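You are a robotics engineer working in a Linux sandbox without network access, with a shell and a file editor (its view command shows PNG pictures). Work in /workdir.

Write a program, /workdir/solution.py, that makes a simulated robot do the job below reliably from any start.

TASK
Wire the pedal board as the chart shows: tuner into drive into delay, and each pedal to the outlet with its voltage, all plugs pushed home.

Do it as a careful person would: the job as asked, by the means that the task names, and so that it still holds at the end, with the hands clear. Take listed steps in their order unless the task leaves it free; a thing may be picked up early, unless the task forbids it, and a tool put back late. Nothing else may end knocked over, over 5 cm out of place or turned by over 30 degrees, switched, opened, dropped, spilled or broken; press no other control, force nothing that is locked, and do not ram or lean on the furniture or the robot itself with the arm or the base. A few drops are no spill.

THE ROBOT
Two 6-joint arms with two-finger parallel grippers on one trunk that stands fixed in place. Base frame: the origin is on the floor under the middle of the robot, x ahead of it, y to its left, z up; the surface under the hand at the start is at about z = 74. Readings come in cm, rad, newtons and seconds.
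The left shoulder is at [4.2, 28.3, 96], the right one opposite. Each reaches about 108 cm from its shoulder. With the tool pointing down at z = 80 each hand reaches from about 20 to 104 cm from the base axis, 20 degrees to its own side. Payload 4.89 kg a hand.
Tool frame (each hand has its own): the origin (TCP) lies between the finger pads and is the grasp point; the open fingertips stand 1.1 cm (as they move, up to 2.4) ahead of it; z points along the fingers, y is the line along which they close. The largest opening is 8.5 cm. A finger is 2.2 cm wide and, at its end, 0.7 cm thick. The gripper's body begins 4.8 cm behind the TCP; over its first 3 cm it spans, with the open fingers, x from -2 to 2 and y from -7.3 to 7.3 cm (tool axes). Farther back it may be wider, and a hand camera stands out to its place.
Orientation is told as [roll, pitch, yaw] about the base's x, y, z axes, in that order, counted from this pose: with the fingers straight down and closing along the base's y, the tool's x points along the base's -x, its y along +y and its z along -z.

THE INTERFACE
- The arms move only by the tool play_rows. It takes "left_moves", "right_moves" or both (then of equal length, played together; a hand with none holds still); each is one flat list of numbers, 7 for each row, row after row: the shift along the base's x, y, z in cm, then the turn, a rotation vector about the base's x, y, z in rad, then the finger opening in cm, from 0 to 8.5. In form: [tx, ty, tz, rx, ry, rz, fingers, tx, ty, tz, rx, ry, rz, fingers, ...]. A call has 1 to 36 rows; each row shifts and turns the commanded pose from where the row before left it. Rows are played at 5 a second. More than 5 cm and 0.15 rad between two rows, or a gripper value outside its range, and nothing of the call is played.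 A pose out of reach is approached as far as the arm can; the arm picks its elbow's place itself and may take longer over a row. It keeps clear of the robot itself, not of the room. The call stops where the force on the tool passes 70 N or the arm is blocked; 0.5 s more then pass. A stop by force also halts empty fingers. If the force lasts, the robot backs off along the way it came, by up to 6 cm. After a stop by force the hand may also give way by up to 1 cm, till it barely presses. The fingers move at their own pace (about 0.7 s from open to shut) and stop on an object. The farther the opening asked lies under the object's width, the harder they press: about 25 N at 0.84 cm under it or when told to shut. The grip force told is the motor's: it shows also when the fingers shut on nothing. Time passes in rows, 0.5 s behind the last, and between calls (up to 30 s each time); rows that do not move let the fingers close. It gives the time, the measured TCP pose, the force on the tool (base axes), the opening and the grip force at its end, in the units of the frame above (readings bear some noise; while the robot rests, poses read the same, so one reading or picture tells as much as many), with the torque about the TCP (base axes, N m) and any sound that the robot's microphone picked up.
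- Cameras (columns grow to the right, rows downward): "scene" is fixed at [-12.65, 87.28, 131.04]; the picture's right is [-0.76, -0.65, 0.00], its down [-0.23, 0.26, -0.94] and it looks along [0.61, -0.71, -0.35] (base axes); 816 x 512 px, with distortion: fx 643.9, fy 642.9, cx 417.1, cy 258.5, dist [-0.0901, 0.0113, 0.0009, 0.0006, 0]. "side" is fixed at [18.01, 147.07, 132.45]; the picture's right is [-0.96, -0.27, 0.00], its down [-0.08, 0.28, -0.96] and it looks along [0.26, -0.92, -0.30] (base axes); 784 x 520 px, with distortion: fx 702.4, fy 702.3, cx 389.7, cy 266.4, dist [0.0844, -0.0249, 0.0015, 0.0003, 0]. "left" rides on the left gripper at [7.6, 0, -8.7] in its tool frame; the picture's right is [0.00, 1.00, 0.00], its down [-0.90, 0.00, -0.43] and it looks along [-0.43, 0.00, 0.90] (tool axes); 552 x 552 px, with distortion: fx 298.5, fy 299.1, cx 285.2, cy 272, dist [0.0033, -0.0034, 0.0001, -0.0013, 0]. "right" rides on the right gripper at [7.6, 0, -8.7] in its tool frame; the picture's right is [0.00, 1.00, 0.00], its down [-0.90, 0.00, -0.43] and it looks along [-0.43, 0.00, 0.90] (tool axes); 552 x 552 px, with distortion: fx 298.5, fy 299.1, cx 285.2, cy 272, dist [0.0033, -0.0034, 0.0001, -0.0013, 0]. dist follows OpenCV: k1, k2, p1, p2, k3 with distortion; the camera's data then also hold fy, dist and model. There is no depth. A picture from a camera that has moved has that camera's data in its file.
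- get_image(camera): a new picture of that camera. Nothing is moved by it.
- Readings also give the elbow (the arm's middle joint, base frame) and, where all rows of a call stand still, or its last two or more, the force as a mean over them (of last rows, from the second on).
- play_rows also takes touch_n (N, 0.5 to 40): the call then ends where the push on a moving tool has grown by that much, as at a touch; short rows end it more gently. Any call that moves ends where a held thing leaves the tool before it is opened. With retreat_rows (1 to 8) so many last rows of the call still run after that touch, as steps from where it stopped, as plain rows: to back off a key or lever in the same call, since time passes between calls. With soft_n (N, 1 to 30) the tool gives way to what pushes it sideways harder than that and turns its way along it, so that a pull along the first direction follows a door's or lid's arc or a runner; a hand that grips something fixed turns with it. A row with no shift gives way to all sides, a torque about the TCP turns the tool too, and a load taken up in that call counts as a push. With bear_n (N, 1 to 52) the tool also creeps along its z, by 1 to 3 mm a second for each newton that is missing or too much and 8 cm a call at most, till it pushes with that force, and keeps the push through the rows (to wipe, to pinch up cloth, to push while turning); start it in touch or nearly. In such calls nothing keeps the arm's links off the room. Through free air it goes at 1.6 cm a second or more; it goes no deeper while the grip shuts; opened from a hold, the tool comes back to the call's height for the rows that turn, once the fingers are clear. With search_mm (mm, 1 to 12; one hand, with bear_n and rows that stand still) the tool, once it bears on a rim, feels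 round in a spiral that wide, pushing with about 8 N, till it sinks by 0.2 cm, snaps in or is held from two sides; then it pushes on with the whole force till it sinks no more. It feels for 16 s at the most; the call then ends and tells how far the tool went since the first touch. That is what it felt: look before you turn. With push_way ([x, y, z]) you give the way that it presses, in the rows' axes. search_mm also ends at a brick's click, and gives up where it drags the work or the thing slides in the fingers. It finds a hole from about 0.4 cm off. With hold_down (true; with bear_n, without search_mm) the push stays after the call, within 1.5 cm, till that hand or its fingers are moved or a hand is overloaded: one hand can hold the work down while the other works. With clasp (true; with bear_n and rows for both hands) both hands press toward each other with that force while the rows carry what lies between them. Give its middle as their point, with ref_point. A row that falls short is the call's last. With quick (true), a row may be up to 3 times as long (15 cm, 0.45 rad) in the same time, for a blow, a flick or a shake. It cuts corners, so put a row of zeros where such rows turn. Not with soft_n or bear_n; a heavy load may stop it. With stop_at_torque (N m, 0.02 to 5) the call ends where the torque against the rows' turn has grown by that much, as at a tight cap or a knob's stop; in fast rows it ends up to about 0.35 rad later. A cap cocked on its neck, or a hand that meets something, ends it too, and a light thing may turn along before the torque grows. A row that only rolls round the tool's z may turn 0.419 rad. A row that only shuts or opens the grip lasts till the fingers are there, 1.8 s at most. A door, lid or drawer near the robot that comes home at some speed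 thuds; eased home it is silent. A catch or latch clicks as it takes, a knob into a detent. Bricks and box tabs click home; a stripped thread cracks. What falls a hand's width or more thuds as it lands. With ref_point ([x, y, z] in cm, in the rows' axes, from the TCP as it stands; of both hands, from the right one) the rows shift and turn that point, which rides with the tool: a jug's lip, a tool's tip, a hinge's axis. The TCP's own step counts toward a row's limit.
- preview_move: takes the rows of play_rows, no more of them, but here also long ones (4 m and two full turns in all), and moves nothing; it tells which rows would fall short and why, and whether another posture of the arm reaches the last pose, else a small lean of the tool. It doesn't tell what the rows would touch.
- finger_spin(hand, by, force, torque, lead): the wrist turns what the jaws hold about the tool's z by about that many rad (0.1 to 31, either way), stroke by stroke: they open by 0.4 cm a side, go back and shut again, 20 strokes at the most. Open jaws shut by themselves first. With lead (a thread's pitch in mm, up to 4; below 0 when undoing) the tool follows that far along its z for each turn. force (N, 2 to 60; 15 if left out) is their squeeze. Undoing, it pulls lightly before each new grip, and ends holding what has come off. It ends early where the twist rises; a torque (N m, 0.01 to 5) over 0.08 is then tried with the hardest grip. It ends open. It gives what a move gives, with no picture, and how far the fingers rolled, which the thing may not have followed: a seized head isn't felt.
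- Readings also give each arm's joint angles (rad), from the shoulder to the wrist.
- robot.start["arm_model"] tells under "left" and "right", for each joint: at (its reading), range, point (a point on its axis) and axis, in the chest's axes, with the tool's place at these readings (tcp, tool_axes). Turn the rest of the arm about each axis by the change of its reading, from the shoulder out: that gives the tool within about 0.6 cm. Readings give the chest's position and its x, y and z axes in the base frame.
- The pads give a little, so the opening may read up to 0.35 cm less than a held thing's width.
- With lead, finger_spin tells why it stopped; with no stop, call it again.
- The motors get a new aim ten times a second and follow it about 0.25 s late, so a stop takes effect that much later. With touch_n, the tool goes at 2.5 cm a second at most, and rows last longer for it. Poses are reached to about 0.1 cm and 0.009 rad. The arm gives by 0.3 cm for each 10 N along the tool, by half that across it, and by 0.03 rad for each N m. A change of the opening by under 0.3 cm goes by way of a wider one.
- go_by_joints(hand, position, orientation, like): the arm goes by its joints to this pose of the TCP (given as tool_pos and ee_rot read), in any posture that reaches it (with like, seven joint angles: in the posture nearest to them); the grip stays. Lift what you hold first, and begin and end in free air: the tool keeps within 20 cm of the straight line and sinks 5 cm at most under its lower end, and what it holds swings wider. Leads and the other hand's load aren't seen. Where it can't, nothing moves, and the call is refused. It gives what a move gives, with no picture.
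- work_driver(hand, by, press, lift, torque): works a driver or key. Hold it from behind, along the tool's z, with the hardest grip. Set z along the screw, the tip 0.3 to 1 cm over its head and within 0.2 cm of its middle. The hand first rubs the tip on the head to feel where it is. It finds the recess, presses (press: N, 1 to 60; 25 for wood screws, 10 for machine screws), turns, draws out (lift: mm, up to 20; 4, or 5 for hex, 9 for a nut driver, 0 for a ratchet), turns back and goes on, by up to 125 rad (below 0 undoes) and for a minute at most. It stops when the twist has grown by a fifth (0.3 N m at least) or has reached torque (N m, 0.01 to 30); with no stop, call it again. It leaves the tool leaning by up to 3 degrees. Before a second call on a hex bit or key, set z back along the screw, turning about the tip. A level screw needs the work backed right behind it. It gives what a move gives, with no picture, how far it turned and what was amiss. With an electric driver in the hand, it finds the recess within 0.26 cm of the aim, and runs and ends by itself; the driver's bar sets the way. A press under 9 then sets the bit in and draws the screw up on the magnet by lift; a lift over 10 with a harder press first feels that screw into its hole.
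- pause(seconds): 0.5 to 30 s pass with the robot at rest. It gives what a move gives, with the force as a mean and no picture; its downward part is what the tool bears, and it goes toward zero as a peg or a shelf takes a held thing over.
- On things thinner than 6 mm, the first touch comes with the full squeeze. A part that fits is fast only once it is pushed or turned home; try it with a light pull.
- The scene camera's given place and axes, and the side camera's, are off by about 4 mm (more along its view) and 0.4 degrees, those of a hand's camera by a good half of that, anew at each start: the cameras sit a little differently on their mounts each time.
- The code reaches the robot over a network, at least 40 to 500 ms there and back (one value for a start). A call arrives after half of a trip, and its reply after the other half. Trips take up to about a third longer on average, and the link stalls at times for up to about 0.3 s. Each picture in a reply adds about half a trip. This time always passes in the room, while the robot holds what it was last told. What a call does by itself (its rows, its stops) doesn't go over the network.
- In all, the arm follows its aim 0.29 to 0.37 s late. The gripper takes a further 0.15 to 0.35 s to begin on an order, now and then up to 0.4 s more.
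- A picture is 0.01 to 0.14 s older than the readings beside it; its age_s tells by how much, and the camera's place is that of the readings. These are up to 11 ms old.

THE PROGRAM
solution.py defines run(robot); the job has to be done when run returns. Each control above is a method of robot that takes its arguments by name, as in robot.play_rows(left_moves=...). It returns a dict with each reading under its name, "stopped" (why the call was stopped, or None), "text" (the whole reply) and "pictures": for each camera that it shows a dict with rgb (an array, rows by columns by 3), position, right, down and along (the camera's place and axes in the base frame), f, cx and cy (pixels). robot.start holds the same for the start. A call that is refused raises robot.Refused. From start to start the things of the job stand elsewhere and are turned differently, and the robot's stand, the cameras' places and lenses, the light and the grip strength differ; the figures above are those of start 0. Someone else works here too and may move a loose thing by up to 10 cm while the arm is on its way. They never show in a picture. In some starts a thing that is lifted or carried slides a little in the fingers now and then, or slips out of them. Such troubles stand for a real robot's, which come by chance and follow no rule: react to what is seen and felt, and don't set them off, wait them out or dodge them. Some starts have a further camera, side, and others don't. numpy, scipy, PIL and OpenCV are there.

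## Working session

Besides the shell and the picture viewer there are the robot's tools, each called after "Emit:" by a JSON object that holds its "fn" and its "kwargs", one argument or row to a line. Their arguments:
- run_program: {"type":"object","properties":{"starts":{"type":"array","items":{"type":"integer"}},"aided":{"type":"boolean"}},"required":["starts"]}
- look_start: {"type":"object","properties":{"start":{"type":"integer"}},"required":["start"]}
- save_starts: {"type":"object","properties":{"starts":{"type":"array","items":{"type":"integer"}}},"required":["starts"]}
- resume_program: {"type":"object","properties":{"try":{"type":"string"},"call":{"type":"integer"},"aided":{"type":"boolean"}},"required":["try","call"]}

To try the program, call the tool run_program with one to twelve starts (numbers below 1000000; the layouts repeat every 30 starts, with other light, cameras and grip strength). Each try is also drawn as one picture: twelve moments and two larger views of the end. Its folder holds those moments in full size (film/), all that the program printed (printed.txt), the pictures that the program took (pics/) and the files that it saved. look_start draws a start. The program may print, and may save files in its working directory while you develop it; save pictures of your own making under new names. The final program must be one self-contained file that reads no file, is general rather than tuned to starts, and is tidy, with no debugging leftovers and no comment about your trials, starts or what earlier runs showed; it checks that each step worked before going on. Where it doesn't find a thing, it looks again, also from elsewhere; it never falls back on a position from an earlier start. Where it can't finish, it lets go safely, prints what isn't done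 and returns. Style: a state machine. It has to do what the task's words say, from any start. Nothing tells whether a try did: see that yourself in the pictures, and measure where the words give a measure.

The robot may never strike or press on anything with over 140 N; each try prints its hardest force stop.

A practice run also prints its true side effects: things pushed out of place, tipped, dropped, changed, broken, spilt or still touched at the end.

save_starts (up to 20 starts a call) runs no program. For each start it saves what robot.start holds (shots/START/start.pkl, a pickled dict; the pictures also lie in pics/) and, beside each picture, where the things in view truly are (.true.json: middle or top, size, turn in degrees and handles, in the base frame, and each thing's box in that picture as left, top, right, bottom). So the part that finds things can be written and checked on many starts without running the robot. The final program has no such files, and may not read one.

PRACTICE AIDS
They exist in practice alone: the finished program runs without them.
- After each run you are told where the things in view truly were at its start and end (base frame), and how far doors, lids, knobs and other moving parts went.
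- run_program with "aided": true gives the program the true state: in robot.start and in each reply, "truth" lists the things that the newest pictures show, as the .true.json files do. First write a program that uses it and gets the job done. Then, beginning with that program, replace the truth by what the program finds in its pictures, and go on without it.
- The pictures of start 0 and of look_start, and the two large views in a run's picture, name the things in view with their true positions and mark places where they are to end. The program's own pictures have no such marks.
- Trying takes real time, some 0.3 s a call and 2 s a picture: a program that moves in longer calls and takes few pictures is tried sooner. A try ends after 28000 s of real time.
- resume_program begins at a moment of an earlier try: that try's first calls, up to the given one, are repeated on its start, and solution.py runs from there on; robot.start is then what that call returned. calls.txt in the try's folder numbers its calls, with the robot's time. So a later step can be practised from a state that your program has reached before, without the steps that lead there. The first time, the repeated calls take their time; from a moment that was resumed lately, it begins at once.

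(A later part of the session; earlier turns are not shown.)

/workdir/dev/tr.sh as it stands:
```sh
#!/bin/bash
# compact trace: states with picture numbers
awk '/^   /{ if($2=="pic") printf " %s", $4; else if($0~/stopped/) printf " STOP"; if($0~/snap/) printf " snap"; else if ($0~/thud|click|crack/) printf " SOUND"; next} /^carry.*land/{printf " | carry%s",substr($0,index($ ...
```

Emit:
{"fn": "run_program", "kwargs": {
  "starts": [36,42,37,52,40,44,30,32]
}}

```text
start 36: the program ran to its end; ended at 928 s after 321 calls; force stops 0; side effects: none; picture: runs/022_start36/film.png
truly, at the start (base frame, cm): red patch lead middle [47.0, -1.0, 74.4]; jack plug middle [59.0, 3.4, 74.7], turned -92.0 degrees; jack plug middle [58.6, -6.2, 74.7], turned -91.0 degrees; blue patch lead middle [46.9, -18.1, 74.5]; jack plug middle [59.7, -17.9, 74.7], turned -111.0 degrees; jack plug middle [56.3, -26.8, 74.7], turned -111.0 degrees; power lead middle [48.1, 22.6, 74.2]; power plug middle [58.5, 28.2, 74.6], turned -85.0 degrees; power plug middle [59.3, 18.7, 74.6], turned -85.0 degrees; power lead middle [48.2, -10.1, 74.2]; power plug middle [57.0, -2.1, 74.6], turned -74.0 degrees; power plug middle [59.9, -11.3, 74.6], turned -72.0 degrees; power lead middle [54.1, -23.2, 74.2]; power plug middle [65.9, -23.0, 74.6], turned -113.0 degrees; power plug middle [62.3, -31.8, 74.6], turned -113.0 degrees
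truly, at the end (base frame, cm): red patch lead middle [59.0, 5.0, 75.7]; jack plug middle [70.7, 8.0, 77.4], turned -89.0 degrees; jack plug middle [70.7, 1.8, 77.4], turned -90.0 degrees; blue patch lead middle [59.9, -13.8, 75.6]; jack plug middle [70.7, -4.2, 77.4], turned -90.0 degrees; jack plug middle [70.7, -23.8, 77.4], turned -90.0 degrees; power lead middle [60.5, -1.0, 76.5]; power plug middle [70.1, 11.0, 77.4], turned -90.0 degrees; power plug middle [70.1, -11.0, 77.4], turned -90.0 degrees; power lead middle [60.8, -8.0, 77.5]; power plug middle [70.0, -17.0, 77.5], turned 80.0 degrees; power plug middle [70.1, -1.2, 77.4], turned -90.0 degrees; power lead middle [59.5, -21.0, 76.4]; power plug middle [70.1, -26.8, 77.4], turned 90.0 degrees; power plug middle [70.1, -14.0, 77.4], turned -90.0 degrees
All ten plugs are home.
927.7 {'put_back': 6, 'tow': 3, 'pluck': 1, 'set_down': 1, 'lay_out': 4}

start 42: the program ran to its end; ended at 965 s after 350 calls; force stops 0; side effects: none; picture: runs/022_start42/film.png
truly, at the start (base frame, cm): red patch lead middle [54.3, 18.0, 74.3]; jack plug middle [67.0, 16.9, 74.7], turned -117.0 degrees; jack plug middle [62.7, 8.3, 74.7], turned -117.0 degrees; blue patch lead middle [56.3, -14.0, 74.8]; jack plug middle [68.8, -11.5, 74.7], turned -101.0 degrees; jack plug middle [67.0, -20.8, 74.7], turned -101.0 degrees; power lead middle [61.8, 20.2, 74.7]; power plug middle [67.0, 30.8, 74.6], turned -51.0 degrees; power plug middle [73.0, 23.4, 74.6], turned -51.0 degrees; power lead middle [58.6, -8.4, 74.2]; power plug middle [70.4, -6.7, 74.6], turned -105.0 degrees; power plug middle [67.9, -15.9, 74.6], turned -105.0 degrees; power lead middle [47.1, -20.5, 74.0]; power plug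 middle [59.0, -20.2, 74.6], turned -112.0 degrees; power plug middle [55.4, -29.0, 74.6], turned -112.0 degrees
truly, at the end (base frame, cm): red patch lead middle [64.0, 9.8, 75.8]; jack plug middle [75.7, 13.0, 77.4], turned -90.0 degrees; jack plug middle [75.7, 6.8, 77.4], turned -90.0 degrees; blue patch lead middle [64.9, -9.0, 75.7]; jack plug middle [75.7, 0.8, 77.4], turned -90.0 degrees; jack plug middle [75.7, -18.8, 77.4], turned -90.0 degrees; power lead middle [65.8, 6.1, 76.4]; power plug middle [75.1, -6.0, 77.4], turned -90.0 degrees; power plug middle [75.1, 16.0, 77.4], turned 84.0 degrees; power lead middle [64.7, -4.0, 75.6]; power plug middle [75.1, 3.8, 77.4], turned -90.0 degrees; power plug middle [75.1, -12.0, 77.4], turned -90.0 degrees; power lead middle [64.5, -15.1, 75.7]; power plug middle [75.1, -9.0, 77.4], turned -90.0 degrees; power plug middle [75.1, -21.8, 77.4], turned -90.0 degrees
All ten plugs are home.
965.1 {'put_back': 5, 'pluck': 3, 'set_down': 3, 'lay_out': 4, 'tow': 1}

start 37: the program ran to its end; ended at 1200 s after 413 calls; force stops 0; side effects: none; picture: runs/022_start37/film.png
truly, at the start (base frame, cm): red patch lead middle [50.5, 17.1, 74.3]; jack plug middle [62.9, 20.2, 74.7], turned -98.0 degrees; jack plug middle [61.6, 10.7, 74.7], turned -98.0 degrees; blue patch lead middle [57.9, -18.8, 74.3]; jack plug middle [66.4, -9.2, 74.7], turned -64.0 degrees; jack plug middle [70.7, -17.8, 74.7], turned -63.0 degrees; power lead middle [65.3, 36.7, 74.2]; power plug middle [76.0, 42.0, 74.6], turned -88.0 degrees; power plug middle [76.4, 32.4, 74.6], turned -88.0 degrees; power lead middle [58.1, 3.9, 74.2]; power plug middle [69.7, 6.6, 74.6], turned -101.0 degrees; power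 plug middle [67.9, -2.8, 74.6], turned -101.0 degrees; power lead middle [63.9, -34.7, 74.2]; power plug middle [72.3, -26.3, 74.6], turned -69.0 degrees; power plug middle [75.8, -35.3, 74.6], turned -69.0 degrees
truly, at the end (base frame, cm): red patch lead middle [64.0, 14.9, 76.1]; jack plug middle [75.7, 11.8, 77.4], turned 90.0 degrees; jack plug middle [75.7, 18.0, 77.4], turned 90.0 degrees; blue patch lead middle [64.9, -3.9, 75.7]; jack plug middle [75.7, 5.8, 77.4], turned -90.0 degrees; jack plug middle [75.7, -13.8, 77.4], turned -90.0 degrees; power lead middle [65.4, 10.4, 77.2]; power plug middle [75.1, -1.0, 77.4], turned -90.0 degrees; power plug middle [75.1, 21.0, 77.4], turned 90.0 degrees; power lead middle [64.7, 0.7, 76.3]; power plug middle [75.1, -7.0, 77.4], turned 90.0 degrees; power plug middle [75.1, 8.8, 77.4], turned -90.0 degrees; power lead middle [64.5, -10.1, 75.7]; power plug middle [75.1, -4.0, 77.4], turned -90.0 degrees; power plug middle [75.1, -16.8, 77.4], turned -90.0 degrees
All ten plugs are home.
1199.6 {'put_back': 4, 'tow': 4, 'pluck': 7, 'set_down': 4, 'lay_out': 3}

start 52: the program ran to its end; ended at 909 s after 322 calls; force stops 0; side effects: none; picture: runs/022_start52/film.png
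truly, at the start (base frame, cm): red patch lead middle [54.5, 17.7, 74.3]; jack plug middle [67.0, 20.2, 74.7], turned -101.0 degrees; jack plug middle [65.2, 10.8, 74.7], turned -101.0 degrees; blue patch lead middle [58.2, -8.8, 74.4]; jack plug middle [67.2, 1.3, 74.7], turned -71.0 degrees; jack plug middle [70.2, -7.8, 74.7], turned -71.0 degrees; power lead middle [52.7, 33.0, 74.2]; power plug middle [63.8, 37.2, 74.6], turned -93.0 degrees; power plug middle [63.3, 27.6, 74.6], turned -93.0 degrees; power lead middle [54.2, 2.1, 74.2]; power plug middle [65.0, 6.9, 74.6], turned -90.0 degrees; power plug middle [65.0, -2.7, 74.6], turned -90.0 degrees; power lead middle [45.0, -18.5, 73.6]; power plug middle [54.9, -12.2, 74.6], turned -81.0 degrees; power plug middle [56.4, -21.5, 74.6], turned -81.0 degrees
truly, at the end (base frame, cm): red patch lead middle [64.0, 14.3, 75.7]; jack plug middle [75.7, 18.0, 77.4], turned -90.0 degrees; jack plug middle [75.7, 11.8, 77.4], turned -90.0 degrees; blue patch lead middle [65.0, -5.1, 75.9]; jack plug middle [75.7, 5.8, 77.4], turned -90.0 degrees; jack plug middle [75.7, -13.8, 77.4], turned -90.0 degrees; power lead middle [65.4, 9.7, 76.3]; power plug middle [75.1, 21.0, 77.4], turned -90.0 degrees; power plug middle [75.1, -1.0, 77.4], turned -90.0 degrees; power lead middle [64.9, -0.2, 75.6]; power plug middle [75.1, 8.8, 77.4], turned -91.0 degrees; power plug middle [75.1, -7.0, 77.4], turned 90.0 degrees; power lead middle [64.5, -10.8, 76.3]; power plug middle [75.1, -16.8, 77.4], turned 90.0 degrees; power plug middle [75.1, -4.0, 77.4], turned -90.0 degrees
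All ten plugs are home.
908.8 {'put_back': 4, 'pluck': 4, 'set_down': 5, 'tow': 1, 'lay_out': 4, 'regrip': 1}

start 40: the program ran to its end; ended at 1053 s after 390 calls; force stops 0; side effects: none; picture: runs/022_start40/film.png
truly, at the start (base frame, cm): red patch lead middle [46.9, 12.0, 74.4]; jack plug middle [56.6, 21.0, 74.7], turned -68.0 degrees; jack plug middle [59.5, 11.2, 74.7], turned -69.0 degrees; blue patch lead middle [41.8, -0.7, 74.1]; jack plug middle [54.3, 1.9, 74.7], turned -100.0 degrees; jack plug middle [52.7, -7.4, 74.7], turned -100.0 degrees; power lead middle [56.3, 23.7, 74.2]; power plug middle [67.3, 28.3, 74.6], turned -91.0 degrees; power plug middle [67.1, 18.7, 74.6], turned -91.0 degrees; power lead middle [52.5, 4.4, 74.2]; power plug middle [64.2, 6.1, 74.6], turned -105.0 degrees; power plug middle [61.7, -3.1, 74.6], turned -105.0 degrees; power lead middle [54.1, -13.3, 74.2]; power plug middle [66.5, -13.6, 74.6], turned -121.0 degrees; power plug middle [61.5, -21.8, 74.6], turned -121.0 degrees
truly, at the end (base frame, cm): red patch lead middle [60.1, 16.1, 76.1]; jack plug middle [70.7, 11.8, 77.4], turned -91.0 degrees; jack plug middle [70.7, 18.0, 77.4], turned -90.0 degrees; blue patch lead middle [59.9, -3.7, 75.6]; jack plug middle [70.7, 5.8, 77.4], turned -90.0 degrees; jack plug middle [70.7, -13.8, 77.4], turned -90.0 degrees; power lead middle [60.5, 10.7, 77.1]; power plug middle [70.1, -1.0, 77.4], turned -90.0 degrees; power plug middle [70.1, 21.0, 77.4], turned 90.0 degrees; power lead middle [62.1, -2.3, 76.8]; power plug middle [70.1, 8.8, 77.4], turned 90.0 degrees; power plug middle [70.1, -7.0, 77.4], turned 90.0 degrees; power lead middle [59.6, -10.4, 76.6]; power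 plug middle [70.1, -16.8, 77.4], turned 90.0 degrees; power plug middle [70.1, -4.0, 77.4], turned -90.0 degrees
All ten plugs are home.
1053.0 {'put_back': 5, 'pluck': 6, 'set_down': 8, 'regrip': 2, 'tow': 2, 'lay_out': 4}

start 44: the program ran to its end; ended at 1160 s after 347 calls; force stops 0; side effects: none; picture: runs/022_start44/film.png
truly, at the start (base frame, cm): red patch lead middle [53.5, 6.8, 74.4]; jack plug middle [65.7, 10.6, 74.7], turned -95.0 degrees; jack plug middle [64.9, 1.1, 74.7], turned -95.0 degrees; blue patch lead middle [62.2, -17.2, 74.3]; jack plug middle [71.7, -8.6, 74.7], turned -70.0 degrees; jack plug middle [75.0, -17.7, 74.7], turned -70.0 degrees; power lead middle [65.0, 35.2, 74.2]; power plug middle [76.9, 35.4, 74.6], turned -113.0 degrees; power plug middle [73.2, 26.5, 74.6], turned -113.0 degrees; power lead middle [58.1, 2.5, 74.2]; power plug middle [69.2, 6.6, 74.6], turned -93.0 degrees; power plug middle [68.7, -3.0, 74.6], turned -93.0 degrees; power lead middle [59.6, -31.7, 74.2]; power plug middle [70.3, -26.6, 74.6], turned -89.0 degrees; power plug middle [70.5, -36.2, 74.6], turned -89.0 degrees
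truly, at the end (base frame, cm): red patch lead middle [69.0, 15.3, 75.7]; jack plug middle [80.7, 18.0, 77.4], turned -90.0 degrees; jack plug middle [80.7, 11.8, 77.4], turned -90.0 degrees; blue patch lead middle [69.7, -4.1, 76.5]; jack plug middle [80.7, 5.8, 77.4], turned -90.0 degrees; jack plug middle [80.7, -13.8, 77.4], turned -91.0 degrees; power lead middle [70.5, 10.6, 77.0]; power plug middle [80.1, -1.0, 77.4], turned -90.0 degrees; power plug middle [80.1, 21.0, 77.4], turned 90.0 degrees; power lead middle [69.8, 0.9, 76.1]; power plug middle [80.1, 8.8, 77.4], turned -90.0 degrees; power plug middle [80.1, -7.0, 77.4], turned 90.0 degrees; power lead middle [69.6, -11.3, 76.4]; power plug middle [80.1, -16.8, 77.4], turned 90.0 degrees; power plug middle [80.1, -4.0, 77.4], turned -90.0 degrees
All ten plugs are home.
1159.9 {'put_back': 8, 'pluck': 2, 'set_down': 3, 'lay_out': 9, 'regrip': 1}

start 30: the program did not end by itself; ended at 113 s after 56 calls; force stops 0; side effects: the physics blew up; pb patch is still touched; pb power is still touched; pressed on bench with the arm or base; pressed on bench mat with the arm or base; pressed on backboard with the arm or base; picture: runs/022_start30/film.png
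truly, at the start (base frame, cm): red patch lead middle [49.1, 3.3, 74.3]; jack plug middle [59.0, 11.4, 74.7], turned -73.0 degrees; jack plug middle [61.9, 2.2, 74.7], turned -73.0 degrees; blue patch lead middle [47.7, -23.5, 74.3]; jack plug middle [59.8, -19.3, 74.7], turned -92.0 degrees; jack plug middle [59.3, -28.9, 74.7], turned -92.0 degrees; power lead middle [56.1, 24.9, 74.2]; power plug middle [65.8, 31.8, 74.6], turned -78.0 degrees; power plug middle [67.7, 22.4, 74.6], turned -78.0 degrees; power lead middle [52.3, -9.5, 74.2]; power plug middle [62.6, -3.5, 74.6], turned -84.0 degrees; power plug middle [63.6, -13.1, 74.6], turned -84.0 degrees; power lead middle [50.8, -44.8, 74.2]; power plug middle [56.4, -34.3, 74.6], turned -52.0 degrees; power plug middle [62.3, -41.9, 74.6], turned -52.0 degrees

start 32: the program ran to its end; ended at 929 s after 313 calls; force stops 0; side effects: none; picture: runs/022_start32/film.png
truly, at the start (base frame, cm): red patch lead middle [58.0, 17.3, 74.3]; jack plug middle [70.3, 20.9, 74.7], turned -96.0 degrees; jack plug middle [69.3, 11.3, 74.7], turned -96.0 degrees; blue patch lead middle [51.1, -5.8, 74.4]; jack plug middle [61.2, 1.8, 74.7], turned -77.0 degrees; jack plug middle [63.8, -7.4, 74.7], turned -74.0 degrees; power lead middle [65.6, 42.0, 74.2]; power plug middle [77.3, 40.0, 74.6], turned -123.0 degrees; power plug middle [72.1, 32.0, 74.6], turned -123.0 degrees; power lead middle [53.4, 3.2, 74.2]; power plug middle [64.8, 6.4, 74.6], turned -97.0 degrees; power plug middle [63.4, -3.1, 74.6], turned -94.0 degrees; power lead middle [52.7, -21.8, 74.2]; power plug middle [61.7, -14.1, 74.6], turned -73.0 degrees; power plug middle [64.5, -23.3, 74.6], turned -73.0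 degrees
truly, at the end (base frame, cm): red patch lead middle [64.0, 15.0, 75.7]; jack plug middle [75.7, 18.0, 77.4], turned -90.0 degrees; jack plug middle [75.7, 11.8, 77.4], turned -90.0 degrees; blue patch lead middle [64.8, -3.9, 76.0]; jack plug middle [75.7, 5.8, 77.4], turned -90.0 degrees; jack plug middle [75.7, -13.8, 77.4], turned -90.0 degrees; power lead middle [65.4, 9.8, 76.3]; power plug middle [75.1, 21.0, 77.4], turned -90.0 degrees; power plug middle [75.1, -1.0, 77.4], turned -90.0 degrees; power lead middle [64.8, 1.3, 76.0]; power plug middle [75.1, -7.0, 77.4], turned -90.0 degrees; power plug middle [75.1, 8.8, 77.4], turned 90.0 degrees; power lead middle [64.5, -10.5, 75.8]; power plug middle [75.1, -4.0, 77.4], turned -90.0 degrees; power plug middle [75.1, -16.8, 77.4], turned -90.0 degrees
All ten plugs are home.
929.1 {'put_back': 5, 'regrip': 2, 'set_down': 4, 'pluck': 2, 'lay_out': 6}
```

```bash
cd /workdir; ls runs/022_start30 runs/022_start30/pics; tail -32 runs/022_start30/trace.txt | cut -c1-220; tail -5 runs/022_start30/calls.txt | cut -c1-400; cat runs/022_start30/printed.txt | tail
```

```text
runs/022_start30:
calls.txt
film
film.png
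pics
printed.txt
solution.py
trace.txt

runs/022_start30/pics:
000_left.json
000_left.png
000_right.json
000_right.png
000_scene.json
000_scene.png
000_side.json
000_side.png
002_left.json
002_left.png
003_right.json
003_right.png
005_left.json
005_left.png
008_left.json
008_left.png
011_left.json
011_left.png
013_left.json
013_left.png
016_left.json
016_left.png
018_right.json
018_right.png
021_right.json
021_right.png
023_right.json
023_right.png
026_right.json
026_right.png
028_left.json
028_left.png
031_left.json
031_left.png
046_left.json
046_left.png
049_left.json
049_left.png
064_left.json
064_left.png
067_left.json
067_left.png
   34 l [63.34, -4.91, 81.94] 0.13 F[-0.5, 0.2, 0.9] w2.5  
   35 l [63.28, -4.85, 83.98] 0.13 F[-0.1, 0.5, 0.7] w2.5  
choose t=63.9 
   36 l [56.25, 4.9, 101.92] 0.00 F[-0.2, 0.2, -0.2] w8.5  
   37 pic left #14 
inspect t=65.8 tuner out red [59.8 12. ] yaw 0.51 sc 0.89 sure 1.0
   38 l [59.84, 11.99, 86.98] 0.51 F[0.1, 0.1, -0.5] w8.5  
   39 pic left #15 
grasp t=69.5 tuner out red [59.9 11.8] yaw 0.50 sc 1.01 sure 1.0
   40 l [58.11, 10.54, 83.03] 0.50 F[0.17, -0.32, 0.01] w2.13  
   41 l [58.25, 11.0, 76.48] 0.50 F[0.2, -0.21, 0.03] w2.13  
   42 l [58.25, 11.0, 76.48] 0.50 F[0.2, -0.1, -0.6] w1.4  
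carry t=79.3 tuner out red [59.9 11.8] yaw 0.50 sc 1.01 sure 1.0
## SAB drop tuner out [58.9 -4.4  0.2]
   43 l [58.88, -4.34, 77.77] 0.20 F[-0.2, -0.8, 0.8] w1.4  
   44 l [58.88, -4.34, 77.77] 0.20 F[0.0, 0.0, 1.1] w2.44  
   45 l [59.0, -4.33, 81.77] 0.20 F[0.7, -0.3, -0.4] w2.44  
   46 l [59.04, -4.32, 81.88] 0.20 F[-0.5, -0.1, 0.7] w0.0  
put_back t=95.1 tuner out red [59.9 11.8] yaw 0.50 sc 1.01 sure 1.0
   47 l [58.94, -4.38, 81.9] 0.20 F[0.4, -0.2, 0.0] w0.0  
   48 l [58.9, -4.34, 81.98] 0.20 F[-0.1, -0.5, -0.3] w2.49  
   49 l [58.88, -4.3, 83.89] 0.20 F[-0.1, 0.6, 0.5] w2.49  
choose t=99.0 
   50 l [56.58, 4.84, 101.91] -0.00 F[0.2, 0.5, -0.8] w8.52  
   51 pic left #16 
inspect t=100.9 tuner out red [60.7 -4.2] yaw 0.09 sc 0.94 sure 1.0
   52 l [60.59, -4.22, 87.03] 0.09 F[-0.5, -0.4, -0.1] w8.52  
   53 pic left #17 
pluck t=104.6 tuner out red [60.8 -4.2] yaw 0.09 sc 0.97 sure 1.0
   54 l [58.35, -4.36, 83.12] 0.09 F[0.04, 0.01, -0.24] w2.15  
   55 l [58.49, -4.31, 76.73] 0.09 F[0.13, -0.02, -0.03] w2.15  
   56 l [57.25, -3.49, 77.26] 0.09 F[40813490.2, -125059657.2, 42738676.0] w0.0  stopped in row 1: the simulation cannot go on; the commanded pose is now the measured one
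52 104.6 s play_rows
53 104.8 s get_image
54 108.3 s play_rows
55 112.1 s play_rows
56 113.1 s play_rows
```

View /workdir/runs/022_start30/film.png

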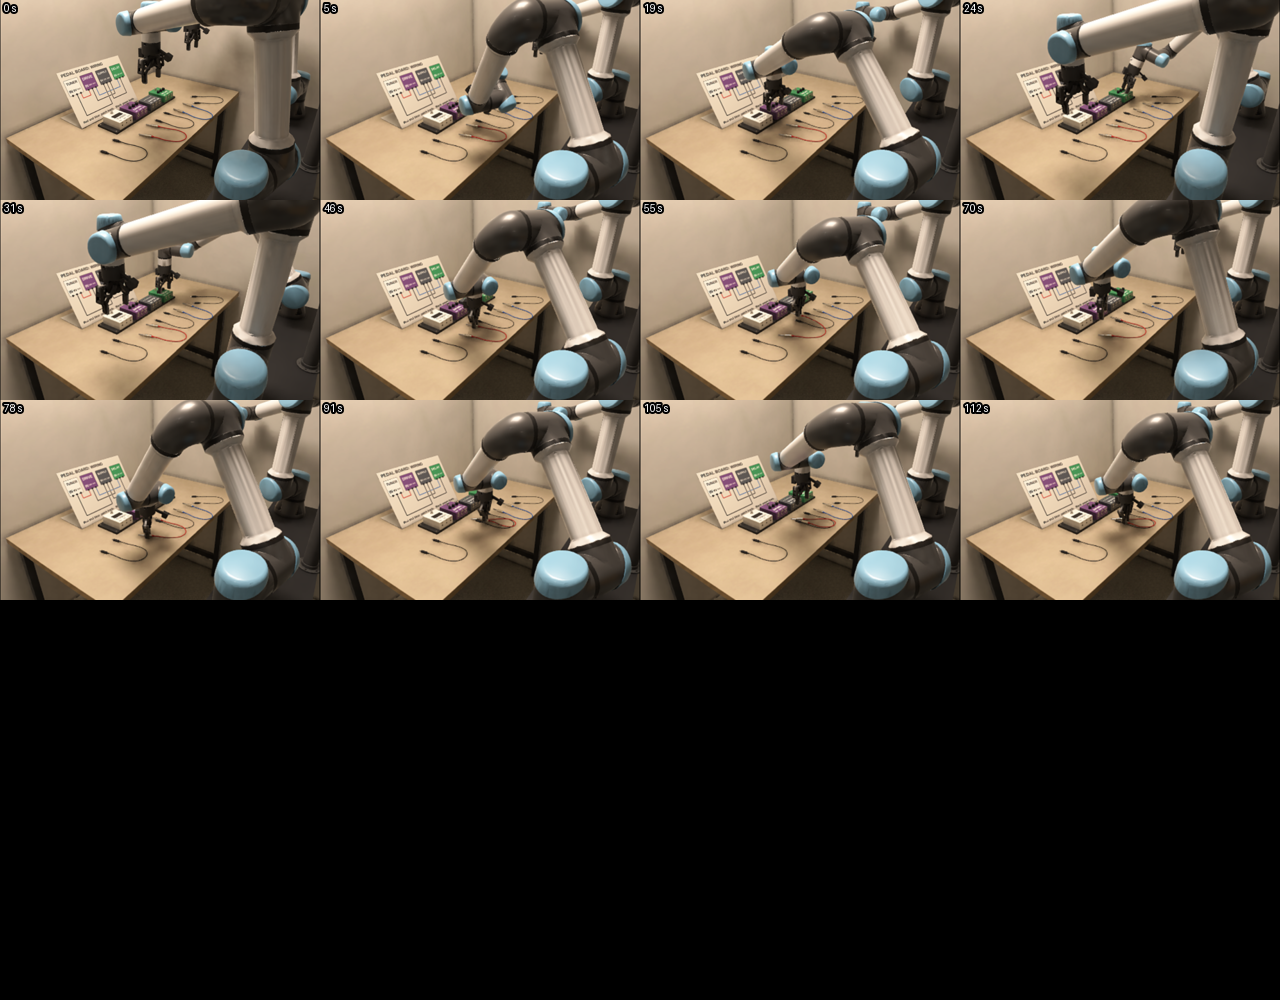

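```bash
cd /workdir && python3 -c "
import cv2,numpy as np
a=cv2.imread('runs/022_start30/pics/067_left.png'); b=cv2.imread('runs/022_start30/pics/064_left.png')
cv2.imwrite('dev/m1.png',np.hstack([cv2.resize(a[60:330,170:400],None,fx=3,fy=3,interpolation=cv2.INTER_CUBIC),cv2.resize(b[20:290,150:420],None,fx=3,fy=3,interpolation=cv2.INTER_CUBIC)]))"; for s in 37 40; do dev/tr.sh 022_start$s | cut -c1-230; done
```

```text
 | find_board t=0  #1 #2 | find_sockets t=1.4  #3 | measure_sockets t=5.3  #4 #5 #6 #7 #8 #9 #10 #11
choose t=36.7  #12 | inspect  tuner out red [63.7 20.1] yaw -0.12 sc 0.92 sure 1.0 #13 | grasp | carry | ## SAB drop tuner out [67.5  8.6  0.2] | put_back
choose t=77.4  #14 | inspect  tuner out red [62.4 10.8] yaw 0.29 sc 0.97 sure 1.0 #15 | tow #16 STOP
choose t=107.1  #17 | inspect  tuner out red [67.9 6.1] yaw -0.06 sc 0.81 sure 1.0 #18
choose t=113.8  #19 #20 #21 #22 | inspect  drive in red [61.6 5.5] yaw 0.57 sc 0.76 sure 0.3 #23 | pluck | set_down
choose t=161.3  #24 | inspect  tuner out red [67.4 11.5] yaw -0.04 sc 0.80 sure 1.0 #25 | pluck | set_down
choose t=194.0  #26 | inspect  drive in red [74.3 14.6] yaw -1.15 sc 0.78 sure 1.0 #27 | tow #28
choose t=225.7  #29 | inspect  drive in red [65.7 26.3] yaw -0.73 sc 0.84 sure 1.0 #30 | pluck | set_down
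choose t=260.6  #31 | inspect  drive in red [67. 11.5] yaw 0.09 sc 0.87 sure 1.0 #32 | grasp | carry | ## SAB drop drive in [68.6  3.7  0.2] | put_back
choose t=295.6  #33 | inspect  tuner out red [63.4 27.2] yaw 0.89 sc 0.84 sure 1.0 #34 | grasp | carry #35 | insert seat -0.01 drop 1.75 snap | release | ## tuner out: home
choose t=333.9  #36 | inspect  drive in red [70.9 2.5] yaw -0.24 sc 0.78 sure 3.4 #37 | pluck | set_down
choose t=368.4  #38 | inspect  drive in red [64. 9.3] yaw -0.70 sc 0.96 sure 4.9 #39 | grasp | carry #40 | insert seat -0.06 drop 1.87 snap | release | ## drive in: home
choose t=405.5  #41 | inspect  drive out blue [67.2 -8.9] yaw 0.45 sc 0.91 sure 1.0 #42 | grasp | carry | ## SAB drop drive out [68.6 -4.3  0.4] | put_back
choose t=439.9  #43 | inspect  delay in blue [ 71.9 -17.8] yaw 0.20 sc 0.87 sure 1.0 #44 | grasp | carry | ## SAB drop delay in [66.6 -3.7  0.2] | put_back
choose t=479.1  #45 #46 #47 #48 #49 #50 #51 | inspect  drive out blue [68.5 -2.6] yaw 0.85 sc 0.79 sure 0.3 #52 | pluck STOP
choose t=529.1  #53 #54 #55 #56 | inspect  drive out blue [68.5 -2.8] yaw 0.86 sc 0.85 sure 0.3 #57 | pluck STOP
choose t=562.9  #58 #59 #60 #61 | inspect  delay in blue [70.9 -4.5] yaw 0.30 sc 0.64 sure 1.0 #62 | pluck
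choose t=598.9  #63 #64 #65 #66 #67 #68 #69 #70 | inspect  delay in blue [70.9 -4.6] yaw 0.27 sc 0.62 sure 1.0 #71 | tow #72
choose t=668.9  #73 | inspect  drive out blue [54.8 -9.3] yaw 1.19 sc 0.79 sure 1.0 #74 | tow #75
choose t=704.4  #76 | inspect  drive out blue [ 58.1 -11.1] yaw 0.65 sc 0.88 sure 1.0 #77 | grasp | carry #78 | insert seat -0.07 drop 1.76 snap | release | ## drive out: home
choose t=749.0  #79 | inspect  delay in blue [ 60.8 -20.2] yaw -0.97 sc 0.99 sure 4.9 #80 | grasp | carry #81 | insert seat 0.02 drop 1.76 snap | release | ## delay in: home
choose t=789.2  #82 #83 | inspect  supply 18V black [56.6 -8. ] yaw 0.65 sc 1.02 sure 1.0 #84 | grasp | lay_out | carry land [ 56.5 -19.3] #85 | insert seat -0.09 drop 1.90 snap | release | ## drive 18V: home
choose t=887.0  #86 | inspect  supply 18V black [ 56.4 -16.3] yaw -1.43 sc 1.05 sure 3.9 #87 | grasp | carry #88 | insert seat -0.13 drop 1.90 snap | release | ## supply 18V: home
choose t=929.8  #89 | inspect  supply 12V black [ 73.7 -26. ] yaw 0.35 sc 1.02 sure 1.0 #90 | grasp | lay_out | carry land [ 63.5 -34. ] #91 | insert seat -0.12 drop 2.05 snap | release | ## supply 12V: home
choose t=1016.2  #92 | inspect  delay 12V black [ 64.3 -31.9] yaw -1.19 sc 1.04 sure 3.8 #93 | grasp | carry #94 | insert seat -0.04 drop 1.95 snap | release | ## delay 12V: home
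choose t=1057.0  #95 | inspect  tuner 9V black [77.6 41.6] yaw 0.08 sc 0.85 sure 1.0 #96 | grasp | lay_out | carry land [65.4 31. ] #97 | insert seat -0.01 drop 1.90 snap | release | ## supply 9V: home
choose t=1141.7  #98 | inspect  tuner 9V black [65.1 32.8] yaw 1.28 sc 1.01 sure 4.7 #99 | grasp | carry #100 | insert seat -0.06 drop 2.02 snap | release | ## tuner 9V: home
choose t=1181.0  | check t=1181.0  #101 #102 #103 #104 | finish t=1196.1  | ## All ten plugs are home.
 | find_board t=0  #1 #2 | find_sockets t=1.6  #3 | measure_sockets t=4.3  #4 #5 #6 #7 #8 #9 #10 #11
choose t=29.4  #12 | inspect  drive in red [60.3 11.5] yaw 0.36 sc 0.96 sure 1.0 #13 | grasp | carry | ## SAB drop drive in [64.3  6.9 -0.5] | put_back
choose t=63.3  #14 | inspect  tuner out red [57.4 21.4] yaw 0.44 sc 0.94 sure 1.0 #15 | pluck | set_down STOP
choose t=90.9  #16 | inspect  tuner out red [61.8 15.1] yaw 0.00 sc 0.92 sure 1.0 #17 | grasp | carry | ## SAB drop tuner out [62.8 -2.  -0.3] | put_back
choose t=124.6  #18 | inspect  tuner out red [65.7 8.5] yaw 0.33 sc 0.90 sure 1.0 #19 | pluck | set_down
choose t=152.7  #20 | inspect  tuner out red [60.5 15. ] yaw 0.11 sc 0.92 sure 1.0 #21 | grasp | carry #22 | regrip | set_down
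choose t=181.8  #23 | inspect  tuner out red [62.4 15. ] yaw 0.02 sc 0.86 sure 1.0 #24 | grasp | carry #25 | insert seat -0.09 drop 1.77 snap | release | ## tuner out: home
choose t=213.2  #26 | inspect  drive in red [55.5 5.6] yaw -1.62 sc 0.89 sure 4.6 #27 | pluck | set_down
choose t=242.8  #28 | inspect  drive in red [62.4 10. ] yaw -1.07 sc 0.85 sure 4.4 #29 | grasp | carry #30 | regrip | set_down
choose t=273.8  #31 | inspect  drive in red [62.7 10.1] yaw -0.80 sc 0.89 sure 4.5 #32 | grasp | carry #33 | insert seat -0.06 drop 1.77 snap | release | ## drive in: home
choose t=306.5  #34 | inspect  drive out blue [55.1 1.7] yaw -0.17 sc 0.98 sure 1.0 #35 | grasp | carry | ## SAB drop drive out [60.8 -1.6 -0.3] | put_back
choose t=337.0  #36 | inspect  drive out blue [62.4 -2. ] yaw -0.41 sc 0.89 sure 1.0 #37 | tow #38
choose t=364.1  #39 | inspect  drive out blue [62.3 -0.1] yaw -0.36 sc 0.90 sure 1.0 #40 | grasp | carry #41 | insert seat 0.06 drop 1.86 snap | release | ## drive out: home
choose t=396.6  #42 | inspect  delay in blue [53.7 -7.7] yaw -0.50 sc 1.01 sure 4.8 #43 | pluck | set_down
choose t=427.6  #44 | inspect  delay in blue [ 58.9 -12.8] yaw -0.76 sc 0.92 sure 4.9 #45 | pluck | set_down STOP
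choose t=454.5  #46 | inspect  delay in blue [ 59.6 -15.6] yaw -0.74 sc 0.89 sure 4.8 #47 | grasp | carry | ## SAB drop delay in [ 62.2 -12.9  -0.8] | put_back
choose t=483.9  #48 | inspect  delay in blue [ 63.3 -13.9] yaw -0.62 sc 0.85 sure 4.7 #49 | tow #50 STOP
choose t=507.1  #51 | inspect  delay in blue [ 62.3 -13.1] yaw -0.62 sc 0.87 sure 4.7 #52 | pluck | set_down STOP
choose t=534.9  #53 | inspect  delay in blue [ 60.8 -17.3] yaw -0.70 sc 0.91 sure 4.9 #54 | grasp | carry #55 | insert seat 0.05 drop 1.88 snap | release | ## delay in: home
choose t=567.2  #56 #57 | inspect  supply 18V black [62.9 -4.2] yaw -0.36 sc 0.94 sure 1.0 #58 | grasp | lay_out | carry land [ 47.5 -23.2] | ## SAB drop drive 18V [ 57.9 -20.   -0.6] | put_back
choose t=670.5  #59 | inspect  supply 18V black [ 47.8 -24.3] yaw -1.15 sc 1.04 sure 1.0 #60 | grasp | lay_out | carry land [ 57.5 -22.2] #61 | insert seat -0.10 drop 1.87 snap | release | ## drive 18V: home
choose t=750.7  #62 | inspect  supply 18V black [ 54.8 -25.8] yaw -1.28 sc 1.02 sure 1.7 #63 | grasp | carry #64 | insert seat -0.01 drop 1.97 snap | release | ## supply 18V: home
choose t=791.8  #65 #66 | inspect  delay 12V black [ 62.8 -22.7] yaw -0.53 sc 1.00 sure 1.0 #67 | grasp | lay_out | carry land [ 59.5 -36. ] #68 | insert seat -0.18 drop 2.08 snap | release | ## supply 12V: home
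choose t=878.0  #69 | inspect  delay 12V black [ 60. -36.9] yaw -1.22 sc 1.02 sure 3.8 #70 | grasp | carry #71 | insert seat -0.07 drop 1.87 snap | release | ## delay 12V: home
choose t=915.6  #72 #73 #74 | inspect  tuner 9V black [68.8 28.3] yaw -0.01 sc 0.97 sure 1.0 #75 | grasp | lay_out | carry land [59.4 31. ] #76 | insert seat -0.06 drop 1.88 snap | release | ## supply 9V: home
choose t=1003.8  #77 | inspect  tuner 9V black [58.9 31.7] yaw 1.27 sc 0.99 sure 3.8 #78 | grasp | carry #79 | insert seat -0.01 drop 2.10 snap | release | ## tuner 9V: home
choose t=1038.0  | check t=1038.0  #80 #81 #82 #83 | finish t=1049.3  | ## All ten plugs are home.
```

View /workdir/dev/m1.png

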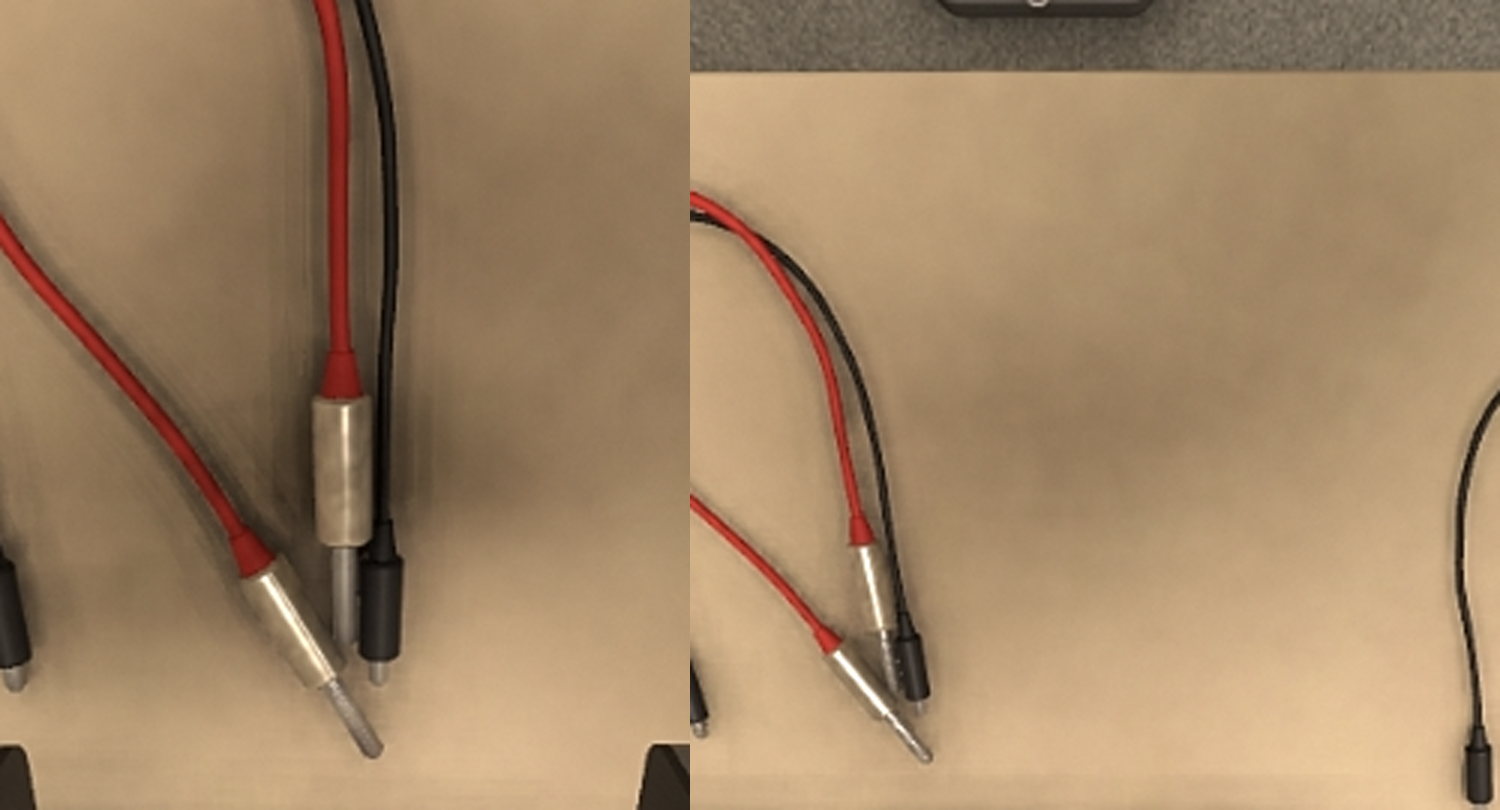

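```bash
cd /workdir && for s in 44 36; do dev/tr.sh 022_start$s | cut -c1-230; done; grep -B3 -A3 "stopped" runs/022_start40/trace.txt | cut -c1-200 | head -40
```

```text
 | find_board t=0  #1 #2 | find_sockets t=1.3  #3 | measure_sockets t=4.0  #4 #5 #6 #7 #8 #9 #10 #11
choose t=28.0  #12 | inspect  tuner out red [66.5 10.5] yaw -0.09 sc 0.98 sure 1.0 #13 | grasp | carry | ## SAB drop tuner out [70.4 26.8 -0.5] | put_back
choose t=63.4  #14 | inspect  tuner out red [73.5 23.9] yaw -0.15 sc 0.87 sure 1.0 #15 | grasp | carry #16 | insert seat 0.00 drop 1.76 snap | release | ## tuner out: home
choose t=95.1  #17 | inspect  drive in red [64.9 2. ] yaw -0.97 sc 0.98 sure 4.9 #18 | grasp | carry | ## SAB drop drive in [64.6 -3.7 -0.1] | put_back
choose t=124.7  #19 | inspect  drive in red [66.5 -5.1] yaw -1.01 sc 0.88 sure 4.8 #20 | pluck | set_down
choose t=157.2  #21 | inspect  drive in red [68.8 11.5] yaw -0.04 sc 0.92 sure 4.8 #22 | grasp | carry #23 | insert seat -0.06 drop 1.77 snap | release | ## drive in: home
choose t=187.2  #24 | inspect  drive out blue [72.5 -8.5] yaw 0.35 sc 0.89 sure 1.0 #25 | grasp | carry | ## SAB drop drive out [67.7 -1.4  0.1] | put_back
choose t=216.3  #26 | inspect  delay in blue [ 76. -17.7] yaw -0.12 sc 0.82 sure 1.0 #27 | grasp | carry #28 | insert seat 0.08 drop 1.79 snap | release | ## delay in: home
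choose t=249.8  #29 | inspect  drive out blue [69.6 0.5] yaw 0.47 sc 0.84 sure 4.7 #30 | pluck | set_down
choose t=277.8  #31 | inspect  drive out blue [71. 3.1] yaw 0.54 sc 0.89 sure 4.8 #32 | grasp | carry #33 | insert seat -0.03 drop 1.80 snap | release | ## drive out: home
choose t=309.2  #34 | inspect  supply 18V black [70.2 -2.9] yaw -0.03 sc 1.01 sure 1.0 #35 | grasp | lay_out STOP | put_back
choose t=346.9  #36 | inspect  supply 18V black [70.2 -2.7] yaw 0.00 sc 1.05 sure 1.0 #37 | grasp | lay_out | carry land [ 62.4 -14.2] | ## SAB drop drive 18V [68.7  7.   0. ] | put_back
choose t=430.9  #38 | inspect  drive 18V black [70.5 8. ] yaw -0.04 sc 1.00 sure 1.0 #39 | grasp | lay_out | carry land [ 59.5 -10.2] #40 | regrip | set_down
choose t=522.7  #41 | inspect  drive 18V black [72.1 8. ] yaw -0.27 sc 1.04 sure 1.0 #42 | grasp | lay_out | carry land [57.5 19. ] | ## SAB drop supply 18V [58.6 -4.1 -1.3] | put_back
choose t=605.4  #43 #44 | inspect  supply 18V black [59.3 -5.4] yaw -1.15 sc 1.01 sure 1.0 #45 | grasp | lay_out | carry land [57.5 12. ] #46 | insert seat -0.18 drop 1.91 snap | release | ## supply 18V: home
choose t=702.6  #47 | inspect  drive 18V black [56.6 9.5] yaw 1.40 sc 0.99 sure 3.8 #48 | grasp | carry #49 | insert seat 0.02 drop 1.94 snap | release | ## drive 18V: home
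choose t=739.8  #50 | inspect  supply 12V black [ 71.8 -26.5] yaw 0.03 sc 1.04 sure 1.0 #51 | grasp | lay_out | carry land [ 70.4 -34. ] | ## SAB drop supply 12V [ 69.1 -37.5  -0.4] | put_back
choose t=832.8  #52 | inspect  supply 12V black [ 71.1 -31.4] yaw 0.02 sc 1.02 sure 1.0 #53 | grasp | lay_out | carry land [ 70.4 -34. ] #54 | insert seat -0.04 drop 1.93 snap | release | ## supply 12V: home
choose t=910.8  #55 | inspect  delay 12V black [ 69.8 -35.2] yaw -1.31 sc 1.04 sure 3.9 #56 | grasp | carry #57 | insert seat -0.10 drop 2.02 snap | release | ## delay 12V: home
choose t=946.3  #58 | inspect  supply 9V black [75. 27.2] yaw -0.24 sc 0.96 sure 1.0 #59 | grasp | lay_out | carry land [70.5 31. ] | ## SAB drop supply 9V [73.1 37.5 -0.3] | put_back
choose t=1037.1  #60 | inspect  supply 9V black [71.1 29.3] yaw -0.76 sc 0.92 sure 1.0 #61 | grasp | lay_out | carry land [70.5 31. ] #62 | insert seat -0.09 drop 1.92 snap | release | ## supply 9V: home
choose t=1115.0  #63 | inspect  tuner 9V black [70. 30.5] yaw 1.16 sc 1.02 sure 4.7 #64 | grasp | carry #65 | insert seat -0.10 drop 1.92 snap | release | ## tuner 9V: home
choose t=1146.6  | check t=1146.6  #66 #67 #68 #69 | finish t=1156.5  | ## All ten plugs are home.
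 | find_board t=0  #1 #2 | find_sockets t=2.0  #3 | measure_sockets t=5.7  #4 #5 #6 #7 #8 #9 #10 #11
choose t=32.7  #12 | inspect  tuner out red [59.9 3.2] yaw -0.04 sc 0.93 sure 1.0 #13 | grasp | carry | ## SAB drop tuner out [58.8 17.4  0.5] | put_back
choose t=71.4  #14 | inspect  drive in red [59.5 -6.6] yaw -0.38 sc 0.91 sure 1.0 #15 | grasp | carry | ## SAB drop drive in [54.6 -1.4  0.4] | put_back
choose t=102.2  #16 | inspect  drive in red [57.4 -1.4] yaw -0.09 sc 0.95 sure 1.0 #17 | tow #18
choose t=127.8  #19 | inspect  drive in red [55.3 0.4] yaw -0.11 sc 1.00 sure 1.0 #20 | grasp | carry #21 | insert seat -0.06 drop 1.78 snap | release | ## drive in: home
choose t=160.5  #22 | inspect  tuner out red [60.9 17.4] yaw 0.56 sc 0.87 sure 4.8 #23 | tow #24
choose t=185.2  #25 | inspect  tuner out red [60.8 15.4] yaw 0.59 sc 0.88 sure 4.8 #26 | grasp | carry #27 | insert seat 0.14 drop 1.92 snap | release | ## tuner out: home
choose t=219.6  #28 | inspect  delay in blue [ 57.2 -27.2] yaw -0.36 sc 0.97 sure 1.0 #29 | grasp | carry | ## SAB drop delay in [ 58.8 -31.5  -0.5] | put_back
choose t=251.9  #30 | inspect  drive out blue [ 60.7 -17.9] yaw -0.18 sc 0.89 sure 1.0 #31 | pluck | set_down
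choose t=282.9  #32 | inspect  drive out blue [60.8 -6. ] yaw 0.48 sc 0.91 sure 1.0 #33 | grasp | carry | ## SAB drop drive out [ 56.7 -11.   -0.1] | put_back
choose t=312.0  #34 | inspect  drive out blue [59.2 -9.7] yaw 0.26 sc 0.92 sure 1.0 #35 | grasp | carry #36 | insert seat 0.12 drop 1.80 snap | release | ## drive out: home
choose t=345.2  #37 | inspect  delay in blue [ 58.7 -31.6] yaw -1.07 sc 0.95 sure 4.9 #38 | grasp | carry #39 | insert seat 0.08 drop 1.81 snap | release | ## delay in: home
choose t=381.7  #40 | inspect  drive 18V black [58.4 -2.3] yaw 0.26 sc 1.04 sure 1.0 #41 | grasp | lay_out | carry land [ 50.5 -29.3] | ## SAB drop drive 18V [ 55.6 -11.6   0.4] | put_back
choose t=477.8  #42 | inspect  supply 18V black [ 52.8 -24.8] yaw -0.51 sc 1.04 sure 1.0 #43 | grasp | lay_out | carry land [ 50.5 -29.3] #44 | insert seat 0.05 drop 1.86 snap | release | ## drive 18V: home
choose t=562.8  #45 | inspect  supply 18V black [ 51.3 -29.1] yaw -1.24 sc 1.04 sure 3.9 #46 | grasp | carry | ## SAB drop supply 18V [ 63.9 -19.1  -0.7] | put_back
choose t=599.0  #47 | inspect  supply 18V black [ 65.6 -19.7] yaw -0.60 sc 0.92 sure 1.1 #48 | tow #49
choose t=629.9  #50 | inspect  supply 18V black [ 60.1 -12.1] yaw -1.10 sc 0.99 sure 3.1 #51 | grasp | carry #52 | insert seat 0.08 drop 1.88 snap | release | ## supply 18V: home
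choose t=666.4  #53 | inspect  delay 12V black [ 63.2 -32.8] yaw -0.88 sc 1.03 sure 1.0 #54 | grasp | lay_out | carry land [ 59.5 -44. ] #55 | insert seat 0.02 drop 1.84 snap | release | ## supply 12V: home
choose t=751.6  #56 | inspect  delay 12V black [ 58.9 -44. ] yaw -1.25 sc 1.04 sure 3.8 #57 | grasp | carry #58 | insert seat -0.03 drop 1.87 snap | release | ## delay 12V: home
choose t=789.4  #59 | inspect  supply 9V black [60.7 18.8] yaw 0.15 sc 0.96 sure 1.0 #60 | grasp | lay_out | carry land [47.4  9.9] #61 | insert seat -0.07 drop 1.87 snap | release | ## supply 9V: home
choose t=876.0  #62 | inspect  tuner 9V black [48.1 8. ] yaw 1.37 sc 1.01 sure 4.9 #63 | grasp | carry #64 | insert seat 0.00 drop 1.91 snap | release | ## tuner 9V: home
choose t=913.6  | check t=913.6  #65 #66 #67 #68 | finish t=924.7  | ## All ten plugs are home.
set_down t=77.3 tuner out red [57.4 21.4] yaw 0.44 sc 1.01 sure 1.0
   43 l [55.92, 20.88, 82.08] 0.43 F[0.0, 0.8, -0.1] w1.39  
   44 l [60.23, 14.99, 81.84] 0.00 F[-0.6, 0.4, -0.5] w1.39  
   45 l [60.44, 15.12, 76.7] 0.00 F[1.4, 0.1, 0.5] w1.39  stopped in row 11 (left hand): the force on the tool changed by as much as was asked; the commanded pose now lies on the row's line, as far al
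   46 l [60.44, 15.12, 76.7] 0.00 F[0.2, -0.3, -0.4] w2.56  
   47 l [60.55, 14.98, 83.95] 0.00 F[0.2, 0.4, -0.4] w2.56  
choose t=90.9 
--
set_down t=442.6 delay in blue [ 58.9 -12.8] yaw -0.77 sc 1.00 sure 4.9
   204 r [57.93, -11.69, 82.11] -0.77 F[0.1, -0.8, 0.1] w1.36  
   205 r [58.43, -14.7, 82.02] 0.00 F[0.0, 1.0, -0.6] w1.36  
   206 r [58.45, -14.71, 76.67] -0.00 F[-0.1, -0.4, 0.6] w1.36  stopped in row 11 (right hand): the force on the tool changed by as much as was asked; the commanded pose now lies on the row's line, as
   207 r [58.45, -14.71, 76.67] -0.00 F[0.0, -0.1, -0.4] w2.59  
   208 r [58.35, -14.74, 84.0] -0.00 F[-0.2, 0.0, 0.6] w2.56  
choose t=454.5 
--
   227 r [59.89, -11.74, 87.07] -0.74 F[0.0, -0.1, -0.4] w8.51  
   228 pic right #50 
   229 r [53.69, -5.44, 83.05] -0.90 F[0.01, 0.22, -0.24] w1.17  
   230 r [53.61, -5.57, 76.43] -0.90 F[-2.17, -1.93, 6.35] w1.17  stopped in row 16 (right hand): the force on the tool changed by as much as was asked; the commanded pose now lies on the row's line, 
   231 r [53.61, -5.56, 76.43] -0.90 F[1.3, -0.8, 0.1] w0.4  
   232 r [52.69, -4.67, 76.64] -0.90 F[0.6, 0.3, -0.3] w0.4  
   233 r [52.69, -4.67, 76.63] -0.90 F[-0.4, 0.1, 0.6] w2.1  
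--
set_down t=522.5 delay in blue [ 62.3 -13.1] yaw -0.62 sc 0.99 sure 4.7
   242 r [60.15, -11.56, 81.99] -0.61 F[0.7, 1.2, -0.7] w1.39  
   243 r [58.47, -15.86, 81.91] 0.00 F[-0.1, 0.1, -0.7] w1.39  
   244 r [58.42, -15.89, 76.73] 0.00 F[0.3, 0.7, 0.7] w1.39  stopped in row 11 (right hand): the force on the tool changed by as much as was asked; the commanded pose now lies on the row's line, as fa
   245 r [58.41, -15.89, 76.73] 0.00 F[0.2, 0.0, 0.0] w2.61  
   246 r [58.38, -15.94, 84.04] 0.00 F[-0.1, -0.8, -0.2] w2.61  
choose t=534.9 
```

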